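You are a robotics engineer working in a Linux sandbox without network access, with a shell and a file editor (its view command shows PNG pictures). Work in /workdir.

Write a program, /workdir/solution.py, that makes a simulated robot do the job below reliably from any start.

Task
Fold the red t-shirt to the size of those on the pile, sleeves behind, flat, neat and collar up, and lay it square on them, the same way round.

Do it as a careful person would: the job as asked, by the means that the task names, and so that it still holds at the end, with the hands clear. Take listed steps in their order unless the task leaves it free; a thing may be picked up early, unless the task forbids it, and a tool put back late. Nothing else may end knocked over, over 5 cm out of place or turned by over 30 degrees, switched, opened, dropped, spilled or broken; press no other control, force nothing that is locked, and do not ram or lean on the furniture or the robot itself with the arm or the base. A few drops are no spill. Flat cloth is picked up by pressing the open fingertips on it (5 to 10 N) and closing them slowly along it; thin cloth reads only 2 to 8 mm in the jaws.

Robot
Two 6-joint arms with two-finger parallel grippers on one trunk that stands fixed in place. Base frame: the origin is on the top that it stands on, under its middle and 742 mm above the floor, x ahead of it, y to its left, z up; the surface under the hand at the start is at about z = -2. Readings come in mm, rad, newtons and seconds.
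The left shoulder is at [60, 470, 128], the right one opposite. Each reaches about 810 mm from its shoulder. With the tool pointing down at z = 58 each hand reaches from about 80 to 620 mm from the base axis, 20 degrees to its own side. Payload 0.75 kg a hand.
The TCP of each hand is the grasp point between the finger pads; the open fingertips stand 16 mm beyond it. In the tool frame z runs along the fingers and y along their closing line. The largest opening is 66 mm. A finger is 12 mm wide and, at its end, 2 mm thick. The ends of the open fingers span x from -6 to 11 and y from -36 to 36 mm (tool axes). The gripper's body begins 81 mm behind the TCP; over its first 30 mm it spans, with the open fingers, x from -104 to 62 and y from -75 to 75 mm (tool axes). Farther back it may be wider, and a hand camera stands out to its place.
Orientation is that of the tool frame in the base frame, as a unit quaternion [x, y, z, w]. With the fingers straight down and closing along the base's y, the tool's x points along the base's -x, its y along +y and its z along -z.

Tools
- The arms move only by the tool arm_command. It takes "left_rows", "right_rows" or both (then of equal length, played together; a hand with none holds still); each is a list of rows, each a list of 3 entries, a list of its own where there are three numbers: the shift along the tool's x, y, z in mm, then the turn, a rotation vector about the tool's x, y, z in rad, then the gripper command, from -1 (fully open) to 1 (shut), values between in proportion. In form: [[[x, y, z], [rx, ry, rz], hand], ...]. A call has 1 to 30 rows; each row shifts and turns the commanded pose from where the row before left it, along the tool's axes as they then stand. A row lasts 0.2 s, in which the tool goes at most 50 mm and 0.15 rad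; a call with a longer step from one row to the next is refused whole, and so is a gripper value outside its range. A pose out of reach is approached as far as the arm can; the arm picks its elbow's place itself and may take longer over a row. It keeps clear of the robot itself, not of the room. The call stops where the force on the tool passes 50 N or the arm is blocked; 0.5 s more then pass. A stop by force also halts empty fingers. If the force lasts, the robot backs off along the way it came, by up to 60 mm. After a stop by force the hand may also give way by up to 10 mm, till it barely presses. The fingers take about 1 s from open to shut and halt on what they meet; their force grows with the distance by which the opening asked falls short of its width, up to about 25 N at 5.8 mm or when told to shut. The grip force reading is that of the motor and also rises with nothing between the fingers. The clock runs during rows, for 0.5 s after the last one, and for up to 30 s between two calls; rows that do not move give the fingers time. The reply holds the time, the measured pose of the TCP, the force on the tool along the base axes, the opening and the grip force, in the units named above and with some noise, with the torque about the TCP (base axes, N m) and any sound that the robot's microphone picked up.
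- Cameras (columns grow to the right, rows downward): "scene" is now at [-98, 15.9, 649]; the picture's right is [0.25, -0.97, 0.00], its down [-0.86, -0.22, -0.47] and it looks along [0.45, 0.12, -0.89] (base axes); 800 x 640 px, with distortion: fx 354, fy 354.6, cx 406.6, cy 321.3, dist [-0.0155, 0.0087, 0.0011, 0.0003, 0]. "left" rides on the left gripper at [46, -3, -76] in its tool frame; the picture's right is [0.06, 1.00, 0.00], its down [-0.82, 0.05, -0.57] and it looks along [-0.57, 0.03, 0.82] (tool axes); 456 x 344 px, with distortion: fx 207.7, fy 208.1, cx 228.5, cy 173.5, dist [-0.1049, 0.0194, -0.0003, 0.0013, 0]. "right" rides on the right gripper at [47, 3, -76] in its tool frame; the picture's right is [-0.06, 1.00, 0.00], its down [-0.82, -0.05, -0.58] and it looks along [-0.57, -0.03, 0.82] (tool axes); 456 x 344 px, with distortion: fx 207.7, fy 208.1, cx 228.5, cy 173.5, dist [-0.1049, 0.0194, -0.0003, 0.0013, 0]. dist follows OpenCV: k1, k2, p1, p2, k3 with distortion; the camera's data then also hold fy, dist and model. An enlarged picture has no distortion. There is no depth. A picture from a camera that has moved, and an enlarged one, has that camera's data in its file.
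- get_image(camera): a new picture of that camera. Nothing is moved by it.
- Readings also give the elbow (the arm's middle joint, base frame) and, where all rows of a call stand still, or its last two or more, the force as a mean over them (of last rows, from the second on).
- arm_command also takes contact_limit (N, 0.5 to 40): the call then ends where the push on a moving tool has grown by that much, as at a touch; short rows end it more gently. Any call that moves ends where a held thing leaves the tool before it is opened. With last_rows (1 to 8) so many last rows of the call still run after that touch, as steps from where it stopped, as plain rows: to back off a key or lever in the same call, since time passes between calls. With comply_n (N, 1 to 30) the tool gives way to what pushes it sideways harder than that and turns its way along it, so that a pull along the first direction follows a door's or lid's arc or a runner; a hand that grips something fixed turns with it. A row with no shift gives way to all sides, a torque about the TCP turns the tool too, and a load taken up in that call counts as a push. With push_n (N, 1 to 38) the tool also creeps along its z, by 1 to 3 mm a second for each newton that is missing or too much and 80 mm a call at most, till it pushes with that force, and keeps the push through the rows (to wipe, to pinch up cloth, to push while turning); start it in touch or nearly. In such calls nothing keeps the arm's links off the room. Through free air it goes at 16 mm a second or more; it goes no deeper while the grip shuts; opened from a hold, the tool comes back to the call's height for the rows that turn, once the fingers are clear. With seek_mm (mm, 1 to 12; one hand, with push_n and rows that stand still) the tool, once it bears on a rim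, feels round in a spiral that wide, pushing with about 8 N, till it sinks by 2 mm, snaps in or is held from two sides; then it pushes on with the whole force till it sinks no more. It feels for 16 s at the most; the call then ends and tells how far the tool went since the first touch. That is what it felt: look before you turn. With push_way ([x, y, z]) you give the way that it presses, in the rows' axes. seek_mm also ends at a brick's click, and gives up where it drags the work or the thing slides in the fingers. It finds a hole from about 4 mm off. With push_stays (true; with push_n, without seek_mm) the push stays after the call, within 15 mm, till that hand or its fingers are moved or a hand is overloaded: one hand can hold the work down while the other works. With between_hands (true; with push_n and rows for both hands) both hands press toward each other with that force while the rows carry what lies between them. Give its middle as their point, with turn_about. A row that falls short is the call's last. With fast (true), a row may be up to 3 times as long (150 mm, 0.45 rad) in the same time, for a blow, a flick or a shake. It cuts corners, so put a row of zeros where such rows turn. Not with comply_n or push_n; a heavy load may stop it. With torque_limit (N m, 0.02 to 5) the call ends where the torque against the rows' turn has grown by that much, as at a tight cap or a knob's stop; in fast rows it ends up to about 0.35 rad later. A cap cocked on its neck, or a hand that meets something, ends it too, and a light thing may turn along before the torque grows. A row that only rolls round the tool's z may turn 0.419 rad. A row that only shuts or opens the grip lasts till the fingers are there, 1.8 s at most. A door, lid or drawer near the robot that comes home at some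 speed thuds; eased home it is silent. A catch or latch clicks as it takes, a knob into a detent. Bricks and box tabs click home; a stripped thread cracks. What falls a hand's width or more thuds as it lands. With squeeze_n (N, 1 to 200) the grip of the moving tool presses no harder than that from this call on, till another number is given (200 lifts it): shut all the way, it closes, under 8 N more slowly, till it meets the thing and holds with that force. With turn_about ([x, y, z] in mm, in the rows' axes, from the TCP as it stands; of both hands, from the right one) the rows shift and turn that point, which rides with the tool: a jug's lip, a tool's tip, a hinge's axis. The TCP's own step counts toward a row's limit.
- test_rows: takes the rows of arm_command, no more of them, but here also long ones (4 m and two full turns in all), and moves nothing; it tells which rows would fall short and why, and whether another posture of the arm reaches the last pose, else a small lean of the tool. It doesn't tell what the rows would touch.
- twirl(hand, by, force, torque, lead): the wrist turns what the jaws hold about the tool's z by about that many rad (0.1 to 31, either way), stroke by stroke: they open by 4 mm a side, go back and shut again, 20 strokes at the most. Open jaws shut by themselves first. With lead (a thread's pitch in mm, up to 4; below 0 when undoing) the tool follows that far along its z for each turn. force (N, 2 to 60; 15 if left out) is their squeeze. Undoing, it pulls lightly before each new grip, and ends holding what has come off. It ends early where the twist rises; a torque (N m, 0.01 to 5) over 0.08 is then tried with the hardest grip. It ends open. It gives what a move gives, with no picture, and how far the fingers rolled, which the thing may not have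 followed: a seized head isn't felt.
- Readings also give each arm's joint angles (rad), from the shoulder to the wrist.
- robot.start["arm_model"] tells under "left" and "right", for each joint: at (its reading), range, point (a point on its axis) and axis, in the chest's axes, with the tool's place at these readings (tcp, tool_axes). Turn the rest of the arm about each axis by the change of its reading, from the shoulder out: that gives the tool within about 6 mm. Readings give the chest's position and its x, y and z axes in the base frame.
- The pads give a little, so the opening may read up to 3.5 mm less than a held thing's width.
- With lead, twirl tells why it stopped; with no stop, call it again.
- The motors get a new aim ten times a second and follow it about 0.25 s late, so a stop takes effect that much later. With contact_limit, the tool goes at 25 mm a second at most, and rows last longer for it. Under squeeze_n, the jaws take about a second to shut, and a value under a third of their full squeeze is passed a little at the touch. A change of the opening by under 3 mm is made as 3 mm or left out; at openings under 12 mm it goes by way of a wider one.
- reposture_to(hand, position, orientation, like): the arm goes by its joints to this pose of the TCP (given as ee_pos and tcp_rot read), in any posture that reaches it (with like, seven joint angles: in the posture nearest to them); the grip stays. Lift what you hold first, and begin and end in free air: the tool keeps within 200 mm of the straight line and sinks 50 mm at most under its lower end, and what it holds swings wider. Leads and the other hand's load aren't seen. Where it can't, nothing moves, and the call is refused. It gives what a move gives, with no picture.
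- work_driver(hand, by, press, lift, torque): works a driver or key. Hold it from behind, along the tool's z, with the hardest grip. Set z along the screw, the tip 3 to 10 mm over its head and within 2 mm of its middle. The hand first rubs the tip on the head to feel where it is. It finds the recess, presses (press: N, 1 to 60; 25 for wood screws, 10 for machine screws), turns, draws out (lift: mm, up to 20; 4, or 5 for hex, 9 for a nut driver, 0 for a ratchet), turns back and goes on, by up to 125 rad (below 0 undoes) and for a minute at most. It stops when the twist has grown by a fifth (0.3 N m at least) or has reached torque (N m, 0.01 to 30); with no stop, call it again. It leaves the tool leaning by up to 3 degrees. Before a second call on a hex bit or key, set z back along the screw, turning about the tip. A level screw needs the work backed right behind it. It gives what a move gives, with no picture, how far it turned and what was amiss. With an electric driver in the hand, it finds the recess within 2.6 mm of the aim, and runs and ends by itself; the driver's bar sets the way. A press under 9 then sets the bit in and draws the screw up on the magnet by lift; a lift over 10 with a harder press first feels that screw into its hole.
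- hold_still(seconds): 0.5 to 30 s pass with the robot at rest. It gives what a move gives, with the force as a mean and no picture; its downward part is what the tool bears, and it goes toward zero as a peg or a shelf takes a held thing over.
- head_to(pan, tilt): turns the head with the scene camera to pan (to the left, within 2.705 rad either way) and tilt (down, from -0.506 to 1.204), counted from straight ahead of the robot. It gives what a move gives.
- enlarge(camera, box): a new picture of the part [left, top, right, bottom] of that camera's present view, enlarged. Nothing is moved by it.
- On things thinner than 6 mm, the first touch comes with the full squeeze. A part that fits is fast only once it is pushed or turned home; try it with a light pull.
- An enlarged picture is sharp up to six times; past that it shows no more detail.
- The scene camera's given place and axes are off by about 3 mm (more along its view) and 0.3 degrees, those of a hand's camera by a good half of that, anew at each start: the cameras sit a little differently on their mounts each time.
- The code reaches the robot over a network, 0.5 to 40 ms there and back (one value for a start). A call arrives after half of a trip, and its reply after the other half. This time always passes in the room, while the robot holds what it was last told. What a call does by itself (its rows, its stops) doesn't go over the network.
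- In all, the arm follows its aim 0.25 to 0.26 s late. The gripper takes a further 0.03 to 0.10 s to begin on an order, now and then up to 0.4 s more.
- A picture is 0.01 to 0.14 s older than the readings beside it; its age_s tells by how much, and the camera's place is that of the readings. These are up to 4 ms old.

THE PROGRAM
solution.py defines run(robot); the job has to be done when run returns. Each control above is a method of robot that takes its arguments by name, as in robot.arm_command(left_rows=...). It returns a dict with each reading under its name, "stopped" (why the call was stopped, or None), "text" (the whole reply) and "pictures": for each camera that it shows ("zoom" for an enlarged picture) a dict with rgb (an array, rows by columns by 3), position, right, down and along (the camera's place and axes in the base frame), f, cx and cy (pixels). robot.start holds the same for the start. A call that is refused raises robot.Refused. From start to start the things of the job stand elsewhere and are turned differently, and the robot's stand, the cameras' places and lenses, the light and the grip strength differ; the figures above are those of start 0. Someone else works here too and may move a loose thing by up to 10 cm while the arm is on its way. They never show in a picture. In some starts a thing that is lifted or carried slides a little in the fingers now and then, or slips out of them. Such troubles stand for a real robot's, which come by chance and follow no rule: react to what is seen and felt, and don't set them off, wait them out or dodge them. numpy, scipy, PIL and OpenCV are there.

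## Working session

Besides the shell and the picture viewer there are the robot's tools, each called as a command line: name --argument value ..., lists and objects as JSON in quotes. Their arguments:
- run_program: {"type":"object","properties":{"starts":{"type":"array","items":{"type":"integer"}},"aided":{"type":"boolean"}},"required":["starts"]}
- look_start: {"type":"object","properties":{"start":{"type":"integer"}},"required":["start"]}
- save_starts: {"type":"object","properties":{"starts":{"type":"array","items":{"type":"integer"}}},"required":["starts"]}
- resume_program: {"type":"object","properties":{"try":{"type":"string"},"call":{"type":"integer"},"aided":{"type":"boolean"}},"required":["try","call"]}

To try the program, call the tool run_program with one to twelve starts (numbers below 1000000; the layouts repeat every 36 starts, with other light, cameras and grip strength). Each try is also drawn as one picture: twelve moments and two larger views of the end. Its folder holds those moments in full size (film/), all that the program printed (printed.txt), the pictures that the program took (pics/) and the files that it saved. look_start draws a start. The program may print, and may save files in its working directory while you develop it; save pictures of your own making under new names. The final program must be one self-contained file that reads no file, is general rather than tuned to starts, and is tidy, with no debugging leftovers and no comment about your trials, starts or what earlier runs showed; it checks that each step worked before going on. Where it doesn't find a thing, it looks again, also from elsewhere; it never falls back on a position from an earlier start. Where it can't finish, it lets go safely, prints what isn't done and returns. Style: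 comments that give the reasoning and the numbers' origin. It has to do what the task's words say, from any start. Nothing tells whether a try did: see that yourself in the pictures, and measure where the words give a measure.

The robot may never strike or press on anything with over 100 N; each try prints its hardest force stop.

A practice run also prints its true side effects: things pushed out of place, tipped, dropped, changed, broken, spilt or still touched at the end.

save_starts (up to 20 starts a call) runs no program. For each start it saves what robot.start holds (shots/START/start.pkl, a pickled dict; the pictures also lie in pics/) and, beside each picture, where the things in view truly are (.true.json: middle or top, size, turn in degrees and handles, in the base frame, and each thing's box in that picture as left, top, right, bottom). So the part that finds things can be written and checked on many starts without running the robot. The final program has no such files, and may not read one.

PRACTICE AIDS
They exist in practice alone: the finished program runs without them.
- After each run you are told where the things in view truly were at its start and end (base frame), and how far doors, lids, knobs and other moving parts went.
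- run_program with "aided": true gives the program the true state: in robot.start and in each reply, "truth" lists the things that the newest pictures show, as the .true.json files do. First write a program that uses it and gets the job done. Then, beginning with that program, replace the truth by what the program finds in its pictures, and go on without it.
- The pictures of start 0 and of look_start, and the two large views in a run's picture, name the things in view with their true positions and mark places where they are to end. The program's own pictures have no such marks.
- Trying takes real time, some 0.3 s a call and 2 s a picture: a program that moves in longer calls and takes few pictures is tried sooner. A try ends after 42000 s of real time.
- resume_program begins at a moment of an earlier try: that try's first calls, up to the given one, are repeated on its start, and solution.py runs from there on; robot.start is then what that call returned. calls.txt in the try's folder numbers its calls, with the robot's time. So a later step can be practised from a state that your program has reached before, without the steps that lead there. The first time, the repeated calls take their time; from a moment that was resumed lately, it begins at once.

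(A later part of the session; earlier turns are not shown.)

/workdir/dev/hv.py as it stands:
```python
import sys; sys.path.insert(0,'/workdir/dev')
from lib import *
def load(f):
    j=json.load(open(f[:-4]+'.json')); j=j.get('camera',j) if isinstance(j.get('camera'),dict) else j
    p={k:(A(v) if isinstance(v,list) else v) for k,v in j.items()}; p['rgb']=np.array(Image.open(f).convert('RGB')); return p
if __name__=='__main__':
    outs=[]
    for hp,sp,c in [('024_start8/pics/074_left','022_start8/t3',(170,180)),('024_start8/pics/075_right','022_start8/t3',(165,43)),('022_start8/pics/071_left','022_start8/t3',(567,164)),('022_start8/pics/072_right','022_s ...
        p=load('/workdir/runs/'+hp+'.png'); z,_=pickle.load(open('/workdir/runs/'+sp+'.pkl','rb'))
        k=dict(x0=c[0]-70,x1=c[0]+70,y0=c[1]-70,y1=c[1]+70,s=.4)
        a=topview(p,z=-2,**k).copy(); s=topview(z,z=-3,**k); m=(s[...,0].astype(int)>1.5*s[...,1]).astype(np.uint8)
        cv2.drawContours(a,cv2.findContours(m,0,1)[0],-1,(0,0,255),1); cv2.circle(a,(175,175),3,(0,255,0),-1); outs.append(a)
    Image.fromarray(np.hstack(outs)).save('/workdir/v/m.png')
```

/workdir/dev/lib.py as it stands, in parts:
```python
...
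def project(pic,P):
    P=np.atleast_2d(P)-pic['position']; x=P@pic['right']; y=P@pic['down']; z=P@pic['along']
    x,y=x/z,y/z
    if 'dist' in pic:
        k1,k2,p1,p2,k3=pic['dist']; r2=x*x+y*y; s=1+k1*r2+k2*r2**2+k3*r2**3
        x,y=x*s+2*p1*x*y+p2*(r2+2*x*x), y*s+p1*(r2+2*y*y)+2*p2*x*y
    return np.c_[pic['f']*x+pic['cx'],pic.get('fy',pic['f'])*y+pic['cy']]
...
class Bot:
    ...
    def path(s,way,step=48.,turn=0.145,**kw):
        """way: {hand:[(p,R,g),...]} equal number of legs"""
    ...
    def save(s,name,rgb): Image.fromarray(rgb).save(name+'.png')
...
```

View /workdir/v/m.png

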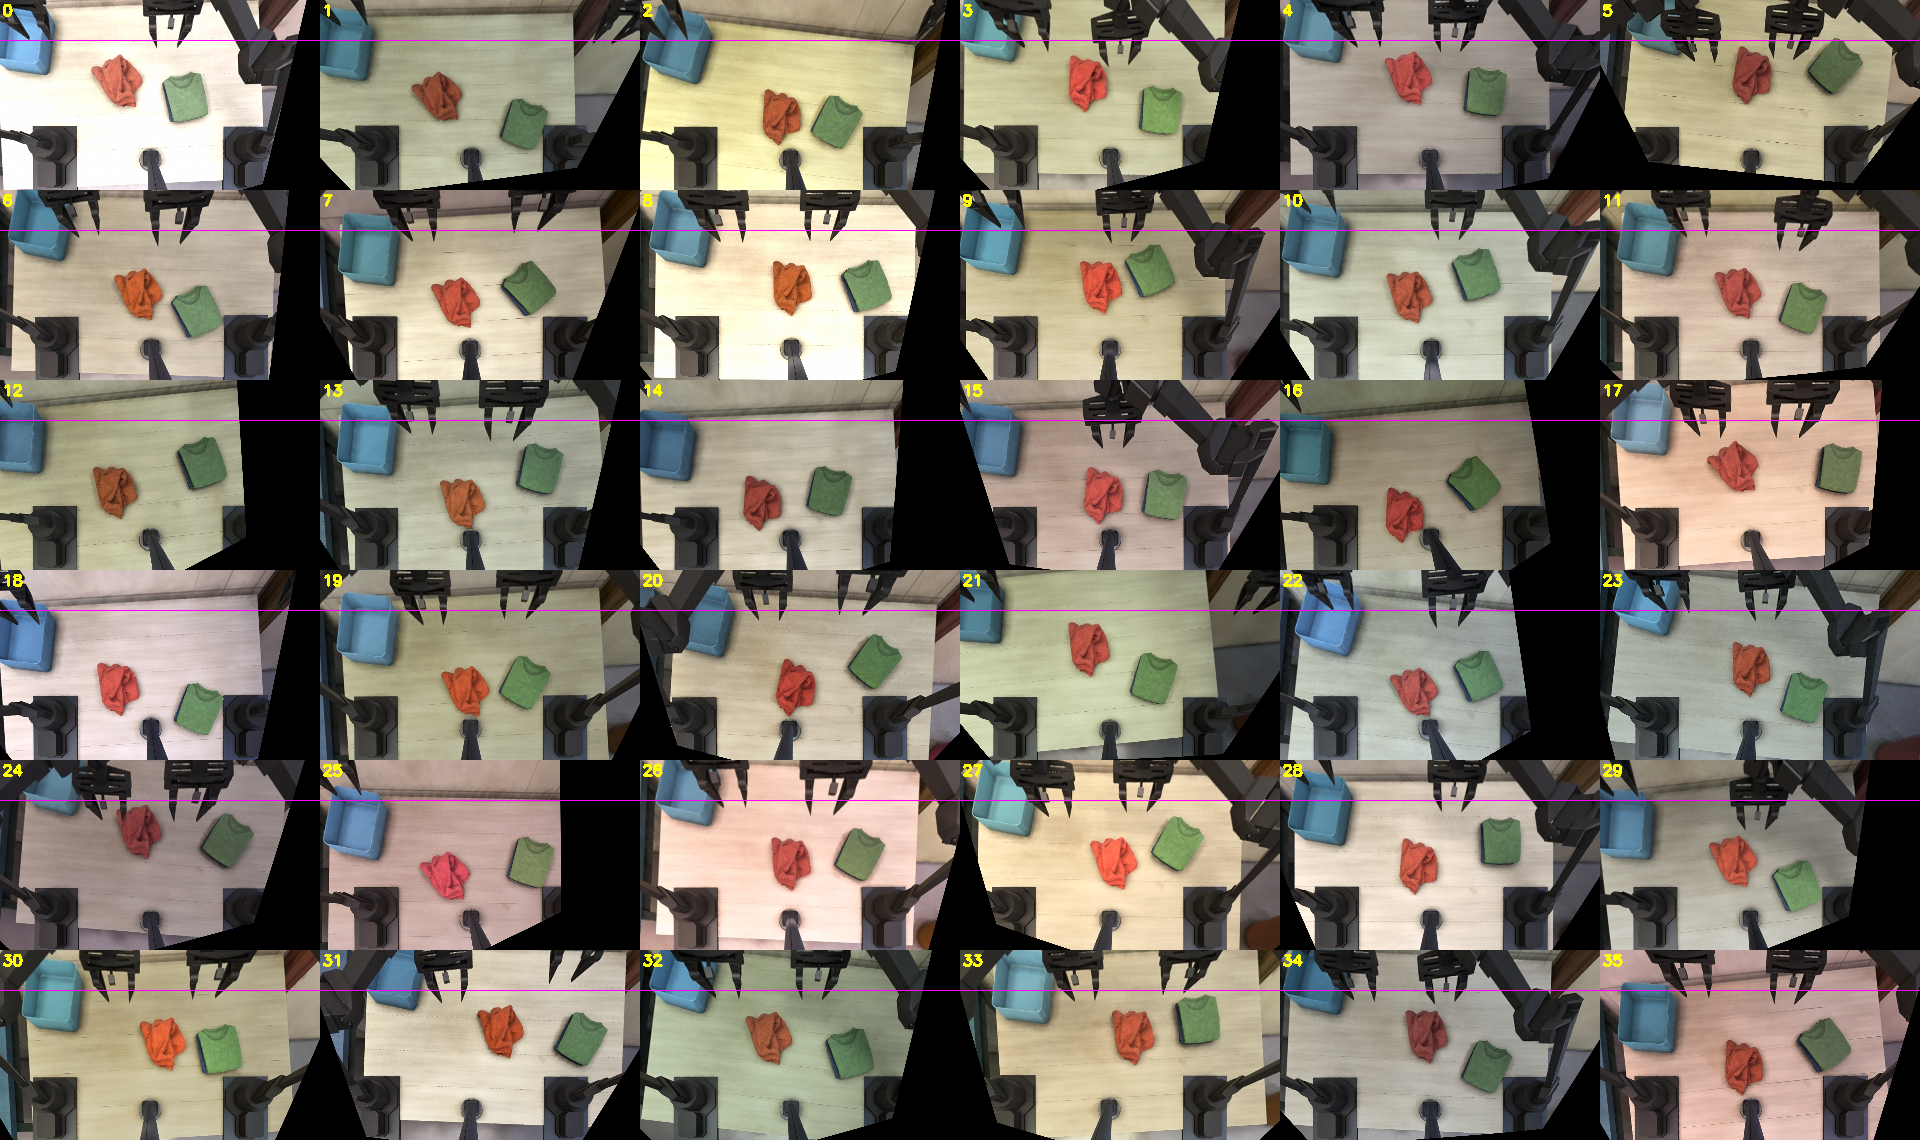

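```bash
cd /workdir && cat runs/*/log.txt runs/*/printed.txt | grep -o -E "(stopped in|>> ).*" | sed -E 's/[0-9.]+/N/g' | sort | uniq -c | sort -rn | head -20; grep -h -E "\] (stop|shut|touch) " runs/02[2-6]*/log.txt | cut -c1-150 | head -70
```

```text
    149 >> ['stops so far: N, the hardest at N N']
     46 stopped in row N (right hand): the force on the tool changed by as much as was asked; the commanded pose now lies on the row's line, as far along as the tool got
     26 stopped in row N (left hand): the force on the tool changed by as much as was asked; the commanded pose now lies on the row's line, as far along as the tool got
     15 >> ['stops so far: N, the hardest at N N', "stopped in row N (right hand): the force on the tool changed by as much as was asked; the commanded pose now lies on the row's line, as far along as the tool got"]
     13 >> ['stops so far: N, the hardest at N N', "stopped in row N (left hand): the force on the tool changed by as much as was asked; the commanded pose now lies on the row's line, as far along as the tool got"]
     12 >> ["stopped in row N (left hand): the force on the tool changed by as much as was asked; the commanded pose now lies on the row's line, as far along as the tool got"]
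      7 stopped in row N (right hand): the held thing left the tool; the commanded pose is now the measured one
      7 >> ['stopped in row N (right hand): the held thing left the tool; the commanded pose is now the measured one']
      5 >> ["stopped in row N (right hand): the force on the tool changed by as much as was asked; the commanded pose now lies on the row's line, as far along as the tool got"]
      3 >> ['stops so far: N, the hardest at N N', 'stopped in row N (left hand): the force on the tool passed its limit at N N (the readings are from after the stop); the commanded pose is now the measured one']
      2 >> ['right hand out of reach, approached as far as the arm can: row N (row N: joint N at its end (N is at the shoulder); short by N mm and N rad)']
      1 stopped in row N (left hand): the held thing left the tool; the commanded pose is now the measured one
      1 stopped in row N (left hand): the force on the tool passed its limit at N N (the readings are from after the stop); the commanded pose is now the measured one
      1 >> ['stopped in row N (left hand): the held thing left the tool; the commanded pose is now the measured one']
      1 >> ['stopped in row N (left hand): the force on the tool passed its limit at N N (the readings are from after the stop); the commanded pose is now the measured one']
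[   15  49.8] touch | l [557.9 260.3  14.7] F[ 1.8 -0.9  4.3] o30.3 g0.2 | r [ 227.  -470.5  243.9] F[ 0.   0.6 -1.8] o33.0 g0.1 stopped in row 8 (lef
[   35  52.3] shut | l [559.1 255.3  14.4] F[ 2.8 -2.2  9. ] o1.2 g20.6 | r [ 227.  -470.5  243.9] F[-1.   0.2 -1.2] o33.0 g0.0 
[   86  63.9] touch | l [259.7 396.9 199.6] F[-0.6 -0.1  0.9] o25.0 g0.1 | r [546.3 -43.4  19.1] F[-7.9 -8.7  0.1] o29.9 g0.1 stopped in row 6 (right 
[  103  66.3] shut | l [259.7 396.9 199.6] F[-0.7 -0.3  0.8] o25.0 g0.0 | r [547.1 -36.2  15.4] F[6.  8.  9.4] o2.4 g19.8 
[  156  76.6] touch | l [299.  331.1  14.2] F[ 1.4 -1.   2.8] o30.1 g0.3 | r [ 260.8 -258.9  197.2] F[0.5 0.9 0.7] o25.3 g0.0 stopped in row 8 (left h
[  174  79.0] shut | l [299.1 329.7  13.8] F[ 0.  -0.8  4.3] o1.9 g20.3 | r [ 260.8 -258.9  197.2] F[-0.1  0.9  1.3] o25.3 g0.1 
[  233  90.4] touch | l [262.7 396.4 198.2] F[-1.3 -0.2 -0.5] o24.8 g0.1 | r [ 290.9 -103.7   12.7] F[0.3 0.8 1.5] o30.4 g0.2 stopped in row 8 (right 
[  253  92.8] shut | l [262.7 396.4 198.2] F[0.5 0.8 0.1] o24.8 g0.0 | r [ 291.9 -100.9   12.6] F[-1.4  0.2  6.9] o2.0 g19.8 
[  303 105.3] touch | l [572.6 172.2  48.2] F[ 1.8 -0.8 -0.5] o33.8 g0.0 | r [569.   45.   50.4] F[-1.9 -1.1 -1. ] o33.8 g0.2 stopped in row 3 (left h
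[  312 107.4] shut | l [573.2 170.3  40.5] F[-4.3  1.6  0.6] o0.0 g8.1 | r [569.8  44.9  32. ] F[6.2 4.6 0.7] o0.0 g8.6 
[   17 105.1] stop | l [569.7 171.3  21.6] F[-0.9  1.1  3.5] o33.8 g0.1 | r [562.4  37.4  17. ] F[-0.9 -1.7  1.4] o33.8 g0.0 stopped in row 9 (left ha
[   24 105.9] stop | l [569.7 171.3  21.8] F[-0.4  0.5  2.3] o33.8 g0.2 | r [562.1  37.3  17. ] F[3.2 1.9 1.1] o33.8 g0.2 stopped in row 2 (right hand
[   47 108.5] shut | l [571.6 165.6  21.8] F[-0.9 -0.5  7.8] o3.1 g21.1 | r [559.3  43.5  17.3] F[-6.4 -4.1  5.8] o2.6 g20.9 
[  204 141.9] stop | l [176.5 171.9  25.4] F[-0.5 -1.4  2.6] o54.2 g0.4 | r [169.4  41.9  28.5] F[ 1.   0.6 -1.5] o54.2 g0.6 stopped in row 7 (left ha
[  229 143.5] stop | l [176.2 172.   25.5] F[1.1 0.3 2.2] o54.2 g0.2 | r [170.1  44.1  26.3] F[0.6 0.7 0.5] o54.2 g0.1 stopped in row 5 (right hand): 
[  275 147.1] shut | l [178.5 169.3  22.5] F[ 0.2 -0.9  2.1] o0.0 g12.3 | r [170.6  45.3  24.7] F[0.2 1.3 4.3] o2.6 g20.7 
[   22 104.7] stop | l [172.8 186.8  21. ] F[-0.5 -1.   1. ] o33.8 g0.3 | r [166.6  29.7  15.5] F[-0.9 -1.6 -1.7] o33.8 g0.0 stopped in row 9 (left ha
[   38 106.2] stop | l [172.7 186.7  21.1] F[-0.2  0.4  0.9] o33.8 g0.0 | r [167.7  34.1  14.8] F[1.1 1.7 1.7] o33.8 g0.0 stopped in row 5 (right hand
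[   62 108.8] shut | l [177.6 182.9  20.6] F[ 2.5  1.  10. ] o0.0 g25.4 | r [173.1  35.   14.1] F[2.2 1.2 4.6] o1.9 g20.6 
[  174 137.9] stop | l [511.9 204.7  38.9] F[-0.8  0.2  3.5] o64.9 g0.0 | r [505.2  -0.6  35.4] F[-1.4 -0.9  0. ] o66.0 g0.3 stopped in row 7 (left ha
[  190 139.4] stop | l [511.8 204.6  39.1] F[-0.4 -0.1  2. ] o65.3 g0.1 | r [506.2   0.4  31.6] F[-2.1 -1.8  1.7] o65.6 g0.1 stopped in row 5 (right h
[  240 144.2] shut | l [510.7 161.5  41.1] F[-2.8  2.   1.8] o5.4 g20.2 | r [507.3  44.5  34.3] F[-0.9 -1.8  0.7] o9.4 g21.5 
[   16 104.9] stop | l [154.7 162.6  18.9] F[-0.1 -1.9  1.6] o29.9 g0.4 | r [150.1  58.7  16.8] F[-0.8 -0.3  1.1] o29.8 g0.0 stopped in row 9 (left ha
[   27 106.3] stop | l [154.6 162.8  18.9] F[-1.8 -1.3  2.9] o29.9 g0.3 | r [150.6  61.4  16.7] F[1.  2.1 1.2] o29.8 g0.0 stopped in row 4 (right hand
[   48 109.1] shut | l [158.8 159.2  18.4] F[0.6 1.3 9.8] o1.7 g20.2 | r [154.6  62.2  16.6] F[1.  0.4 5.5] o0.0 g17.9 
[  154 138.6] stop | l [514.8 203.   39.6] F[ 1.8 -0.5  2.3] o64.8 g0.2 | r [507.8   2.1  31.9] F[-2.  -0.8 -0.2] o65.6 g0.0 stopped in row 7 (left ha
[  164 140.3] stop | l [514.9 202.8  39.9] F[-1.2  0.7  3. ] o65.1 g0.0 | r [509.3   3.   32. ] F[2.6 1.5 1.1] o65.5 g0.0 stopped in row 5 (right hand
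[  222 145.4] shut | l [515.1 168.4  35. ] F[-3.   1.6  1.2] o6.6 g22.9 | r [506.5  39.   25.9] F[-3.  -1.2  1.2] o6.1 g21.0 
[   16  50.4] stop | l [229.  467.8 254.5] F[-0.9 -1.4 -2.5] o33.3 g0.1 | r [546.8 -45.   16.2] F[-4.8 -4.5  0.5] o30.1 g0.1 stopped in row 6 (right h
[   37  52.8] shut | l [229.  467.8 254.5] F[-0.2  0.  -0.9] o33.3 g0.1 | r [547.9 -39.7  15.4] F[5.  6.7 9.2] o2.4 g20.2 
[   98  64.5] stop | l [559.2 261.5  13.6] F[-2.6  1.9  2.5] o30.3 g0.1 | r [ 261.4 -259.9  200.2] F[-1.3  0.3  0.2] o25.3 g0.0 stopped in row 8 (left
[  110  66.2] shut | l [561.7 256.7  13.3] F[-0.8 -1.3  5.1] o0.0 g25.8 | r [ 261.4 -259.9  200.2] F[-0.2  0.1 -0.5] o25.3 g0.0 
[  155  77.5] stop | l [262.5 399.4 199.1] F[ 0.1  1.1 -0.2] o25.0 g0.0 | r [308.1 -91.   12.9] F[-1.2 -0.8  2.1] o30.4 g0.3 stopped in row 9 (right h
[  177  79.7] shut | l [262.5 399.4 199.1] F[ 0.8  0.9 -0.1] o25.0 g0.1 | r [308.5 -87.4  12.5] F[-2.2 -2.2  6.1] o2.0 g19.9 
[  237  90.8] stop | l [275.1 341.1  14. ] F[1.4 0.1 4.1] o29.9 g0.2 | r [ 264.9 -256.   198.3] F[0.9 0.3 1.4] o25.0 g0.0 stopped in row 8 (left hand)
[  261  93.2] shut | l [274.3 339.4  13.8] F[-3.5  0.9  7.7] o1.9 g20.5 | r [ 264.9 -256.   198.3] F[0.3 1.  0.5] o25.0 g0.1 
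[  332 106.1] stop | l [577.5 123.8  22.3] F[-10.4   6.1  -0.9] o35.7 g0.1 | r [ 265.  -256.2  198.4] F[0.5 0.7 1.1] o25.0 g0.1 stopped in row 12 (lef
[  360 108.9] shut | l [576.8 118.   18.4] F[-0.3 -1.5  6.2] o1.9 g20.4 | r [ 265.  -256.2  198.4] F[0.8 0.8 1. ] o25.0 g0.0 
[  479 135.0] stop | l [390.  191.6  24.7] F[ 1.  -0.1  3.1] o46.1 g0.4 | r [400.5  39.   36.2] F[-0.4 -0.1 -2.2] o46.1 g0.1 stopped in row 7 (left ha
[  493 136.1] stop | l [390.  191.6  24.7] F[0.9 0.9 5. ] o46.1 g0.3 | r [401.7  40.2  35.4] F[2.7 2.9 0.3] o46.1 g0.0 stopped in row 3 (right hand): 
[  520 138.2] stop | l [390.  191.6  24.7] F[1.4 0.9 3.7] o45.9 g0.4 | r [404.6  42.4  20.4] F[-0.8 -0.8  2.5] o46.1 g0.1 stopped in row 8 (right hand
[  562 141.3] shut | l [393.1 188.   24.5] F[-1.4  0.   8.6] o4.1 g20.6 | r [402.8  48.6  20.5] F[-0.1 -1.5  5.1] o0.0 g25.6 
```

```bash
mkdir -p /workdir/src && cd /workdir && cat > src/a_base.py <<'E'
"""Fold the red t-shirt and lay it on the pile.

The shirt is opened by lifting it at two corners and laying it down again, till
it lies flat, face down, collar toward the robot. Sides and sleeves are folded
onto its back and the hem up to the collar. The packet is then lifted by its
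fold and turned over onto the pile, which brings the collar on top.

Lengths are in mm, angles in rad. A place on the table is a complex number
x + iy, a direction is one of length 1, and multiplying by it turns.
"""
from collections import namedtuple
from itertools import combinations, product
import re

import cv2
import numpy as np
from scipy.ndimage import gaussian_filter1d, maximum_filter1d
from scipy.spatial import cKDTree
from scipy.spatial.transform import Rotation

HANDS = ("left", "right")
SIDE = {"left": 1, "right": -1}

# The robot, from its description and its arm model.
SHOULDER = {"left": 60 + 470j, "right": 60 - 470j}
SHOULDER_Z = 128
UPPER_ARM, FOREARM = 306, 300
TCP_TO_TIP, WRIST_TO_TIP = 16, 216
WRIST_REACH = 592           # keeps the elbow 0.4 rad from straight
WRIST_BEND = 2.1            # the joint ends at 2.2
FULL_OPENING = 66
# Middles of balls of about 30 mm radius that cover the gripper's body (tool axes, from the tips).
BODY = np.array([(0, -50, -120), (0, 0, -120), (0, 50, -120), (35, 0, -105),
                 (-45, 0, -130), (-80, 0, -130), (0, 0, -175), (0, 0, -220)])

# The robot stands on the work top, so that is within about 1 cm of z = 0. This is near
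# enough for the cameras; the fingers find the top by touch each time.
TABLE_Z = -4

# Half the outline of the flat shirt: along its axis from the collar + i * across.
# Collar tip, shoulder, upper and lower end of the cuff, armpit, hem corner.
HALF_SHIRT = np.array([51j, 8 + 60j, 105 + 243j, 187 + 198j, 172 + 158j, 430 + 157j])
CUFF, HEM = HALF_SHIRT[2], HALF_SHIRT[5]
NECK = 9 + 0j


class Failed(Exception):
    """A step did not work."""


# ------------------------------------------------------------------ geometry

def unit(z):
    return z / np.maximum(np.abs(z), 1e-9)


def dot(a, b):
    return (a * np.conj(b)).real


def turn(angle):
    return np.exp(1j * angle)


def xy(places):
    return np.stack([np.real(places), np.imag(places)], axis=-1)


def xyz(places, z):
    return np.stack(np.broadcast_arrays(np.real(places), np.imag(places), z), axis=-1).astype(float)


def resample(line, spacing):
    """Evenly spaced points along a polyline."""
    line = np.asarray(line, complex)
    run = np.r_[0, np.cumsum(np.abs(np.diff(line)))]
    return np.interp(np.arange(0, run[-1], spacing), run, line)


def mirrored(half, spacing):
    """Points all round the shape of which `half` is the left half."""
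    return resample(np.r_[half, np.conj(half)[::-1], half[0]], spacing)


def grid(low, high, spacing):
    """Points filling the rectangle between two corners."""
    return np.add.outer(np.arange(low.real, high.real + 1, spacing),
                        1j * np.arange(low.imag, high.imag + 1, spacing))


class Frame(namedtuple("Frame", "origin axis")):
    """A thing's own coordinates on the table. The length of `axis` is its scale."""

    def at(self, own):
        return self.origin + self.axis * own

    def own(self, place):
        return (place - self.origin) / self.axis

    @property
    def ahead(self):
        return unit(self.axis)


class Outline:
    """A closed outline on the table: anticlockwise points with their outward normals."""

    SPACING = 2

    def __init__(self, ring, height):
        self.height = height
        self.area = (np.conj(ring) * np.roll(ring, -1)).imag.sum() / 2
        if self.area < 0:
            ring, self.area = ring[::-1], -self.area
        ring = gaussian_filter1d(ring, 1.5, mode="wrap")
        self.points = resample(np.r_[ring, ring[0]], self.SPACING)
        self.normals = -1j * unit(np.roll(self.points, -2) - np.roll(self.points, 2))
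        self.tree = cKDTree(xy(self.points))

    def distance(self, places):
        return self.tree.query(xy(places))[0]

    def nearest(self, place):
        return self.points[self.tree.query(xy(place))[1]]

    def farthest(self, direction):
        return self.points[np.argmax(dot(self.points, direction))]

    def edge(self, near, direction, half_width=6):
        """Where the line through `near` leaves the shape going along `direction`."""
        own = (self.points - near) / direction
        hits = own.real[(np.abs(own.imag) < half_width) & (dot(self.normals, direction) > 0)]
        if not len(hits):
            raise Failed("the shirt's edge is not where it should be")
        closest = hits[np.argmin(np.abs(hits))]
        return near + direction * hits[np.abs(hits - closest) < 15].mean()

    def corners(self, leg=30):
        """(place, outward direction, bend) of each corner that points outward."""
        steps = leg // self.SPACING
        before = unit(self.points - np.roll(self.points, steps))
        after = unit(np.roll(self.points, -steps) - self.points)
        bend = np.angle(after / before)
        peaks = (bend == maximum_filter1d(bend, steps + 1, mode="wrap")) & (bend > 0.5)
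        return [(self.points[i], unit(before[i] - after[i]), bend[i]) for i in np.flatnonzero(peaks)]

    def fit(self, shape, frame, weights=1.0, spread=(15, 0.1, 0.04)):
        """Shift, turn and scale `frame` a little, so that `shape`, given in it, lies on the outline.

        `spread` is how much of each is to be expected. Points without a partner count less and less.
        """
        stiffness = np.diag(1 / np.array([spread[0], *spread]) ** 2)
        weights = np.broadcast_to(weights, shape.shape)
        weights = 2 * weights / weights.sum()       # as telling as eight points good to 2 mm
        change, fitted = np.zeros(4), frame
        for doubt in (30, 20, 20, 12, 12, 8, 8, 6, 6, 6):
            places = fitted.at(shape)
            gap, partner = self.tree.query(xy(places))
            normal, arm = self.normals[partner], places - fitted.origin
            slope = np.c_[normal.real, normal.imag, dot(1j * arm, normal), dot(arm, normal)]
            pull = slope.T * weights / (1 + (gap / doubt) ** 2) ** 2
            miss = dot(places - self.points[partner], normal)
            change -= np.linalg.solve(pull @ slope + stiffness, pull @ miss + stiffness @ change)
            fitted = Frame(frame.origin + complex(*change[:2]), frame.axis * np.exp(change[3] + 1j * change[2]))
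        return fitted


# ------------------------------------------------------------------ pictures

class Picture:
    """A camera's picture, sorted into the colours of the things."""

    def __init__(self, data):
        self.position = np.array(data["position"], float)
        self.axes = np.array([data["right"], data["down"], data["along"]], float)
        self.lens = np.array([[data["f"], 0, data["cx"]], [0, data.get("fy", data["f"]), data["cy"]], [0, 0, 1]])
        self.distortion = np.array(data.get("dist", np.zeros(5)), float)

        # The pale top is taken for white, which cancels the light's and the camera's colour cast.
        rgb = cv2.GaussianBlur(np.asarray(data["rgb"], np.float32), (0, 0), 0.8) + 4
        top, bottom = rgb.max(axis=2), rgb.min(axis=2)
        pale = (bottom > 0.6 * np.percentile(bottom, 97)) & (np.abs(np.log(rgb[..., 0] / rgb[..., 1])) < 0.25)
        white = np.median(rgb[pale], axis=0) if pale.mean() > 0.02 else np.full(3, top.max())
        r, g, b = cv2.split(rgb / white.astype(np.float32))
        self.light = (r + g + b) / 3
        self.black = np.maximum(r, g) < 0.42
        self.red = (r > 1.42 * g) & (r > 1.3 * b) & (r > 0.2)
        self.yellow = (g > 1.6 * b) & (r > 0.85 * g) & (g > 0.55) & ~self.red
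        self.green = (g > 1.17 * r) & (g > 1.08 * b) & (g > 0.2)
        self.blue = (b > 1.45 * r) & (b > g) & (b > 0.25)
        self.black &= ~self.red

    def pixels(self, points):
        seen = (np.reshape(points, (-1, 3)) - self.position) @ self.axes.T
        found = cv2.projectPoints(seen, np.zeros(3), np.zeros(3), self.lens, self.distortion)[0]
        return found.reshape(np.shape(points)[:-1] + (2,))

    def places(self, pixels, height):
        """Where the pixels' rays meet the level `height` above the table."""
        flat = cv2.undistortPoints(np.asarray(pixels, float).reshape(-1, 1, 2), self.lens, self.distortion)[:, 0]
        rays = np.c_[flat, np.ones(len(flat))] @ self.axes
        reach = (TABLE_Z + height - self.position[2]) / np.minimum(rays[:, 2], -1e-3)
        return complex(*self.position[:2]) + reach * (rays[:, 0] + 1j * rays[:, 1])

    def sample(self, layer, places, height):
        """The values of `layer` at places in the room; zero outside the picture."""
        column, row = np.moveaxis(np.rint(self.pixels(xyz(places, TABLE_Z + height))).astype(int), -1, 0)
        inside = (row >= 0) & (row < layer.shape[0]) & (column >= 0) & (column < layer.shape[1])
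        return layer[row * inside, column * inside] * inside

    @staticmethod
    def borders(mask):
        mask = cv2.morphologyEx(mask.astype(np.uint8), cv2.MORPH_OPEN, np.ones((3, 3)))
        mask = cv2.morphologyEx(mask, cv2.MORPH_CLOSE, np.ones((3, 3)))
        rings = cv2.findContours(mask, cv2.RETR_EXTERNAL, cv2.CHAIN_APPROX_NONE)[0]
        return [ring[:, 0] for ring in rings if len(ring) > 60]

    def outline(self, mask, height):
        """The largest garment-sized patch of `mask` within the arms' reach, or None."""
        rings = [self.places(ring, height) for ring in self.borders(mask)]
        found = [Outline(ring, height) for ring in rings
                 if -100 < ring.mean().real < 620 and abs(ring.mean().imag) < 640
                 and np.abs(ring - ring.mean()).max() < 450]
        return max((o for o in found if o.area > 100 ** 2), key=lambda o: o.area, default=None)

    def shirt(self, height):
        return self.outline(self.red | self.yellow, height)

    def shirt_edge(self, height):
        """Places on the shirt's true edge: not where a finger or the picture's frame cuts it off."""
        hidden = np.pad(self.black[1:-1, 1:-1], 1, constant_values=True).astype(np.uint8)
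        hidden[2:-2, 2:-2] = cv2.morphologyEx(hidden, cv2.MORPH_OPEN, np.ones((5, 5)))[2:-2, 2:-2]
        hidden = cv2.dilate(hidden, np.ones((11, 11)))
        edge = [p for ring in self.borders(self.red | self.yellow) for p in ring if not hidden[p[1], p[0]]]
        return self.places(edge, height) if edge else np.zeros(0, complex)
E
cat > dev/t_col.py <<'E'
import sys,glob,pickle,json; sys.path.insert(0,'/workdir/dev')
exec(open('/workdir/src/a_base.py').read())
from hv import load
from PIL import Image
def show(d):
    p=Picture(d); im=d['rgb'].copy()
    for m,c in((p.red,(0,0,255)),(p.yellow,(255,0,255)),(p.green,(255,0,0)),(p.blue,(255,255,0)),(p.black,(0,255,255))):
        for r in p.borders(m): cv2.polylines(im,[r],True,c,2 if im.shape[1]>500 else 1)
    return im
fs=sorted(glob.glob('runs/02*/pics/0[1-9]*_left.png')+glob.glob('runs/02*/pics/0[1-9]*_right.png'))[:8]
ims=[show(load(f)) for f in fs]
for s in (0,2,16,24,25,32,8,17):
    st=pickle.load(open(f'shots/{s}/start.pkl','rb')); ims.append(cv2.resize(show(st['pictures']['scene']),(456,344),interpolation=cv2.INTER_AREA))
for s in (0,2,16,25):
    st=pickle.load(open(f'shots/{s}/start.pkl','rb')); ims.append(show(st['pictures']['left']))
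while len(ims)%4: ims.append(ims[0]*0)
Image.fromarray(np.vstack([np.hstack(ims[i:i+4]) for i in range(0,len(ims),4)])).save('v/m.png')
E
python3 dev/t_col.py
```

```text
(no output)
```

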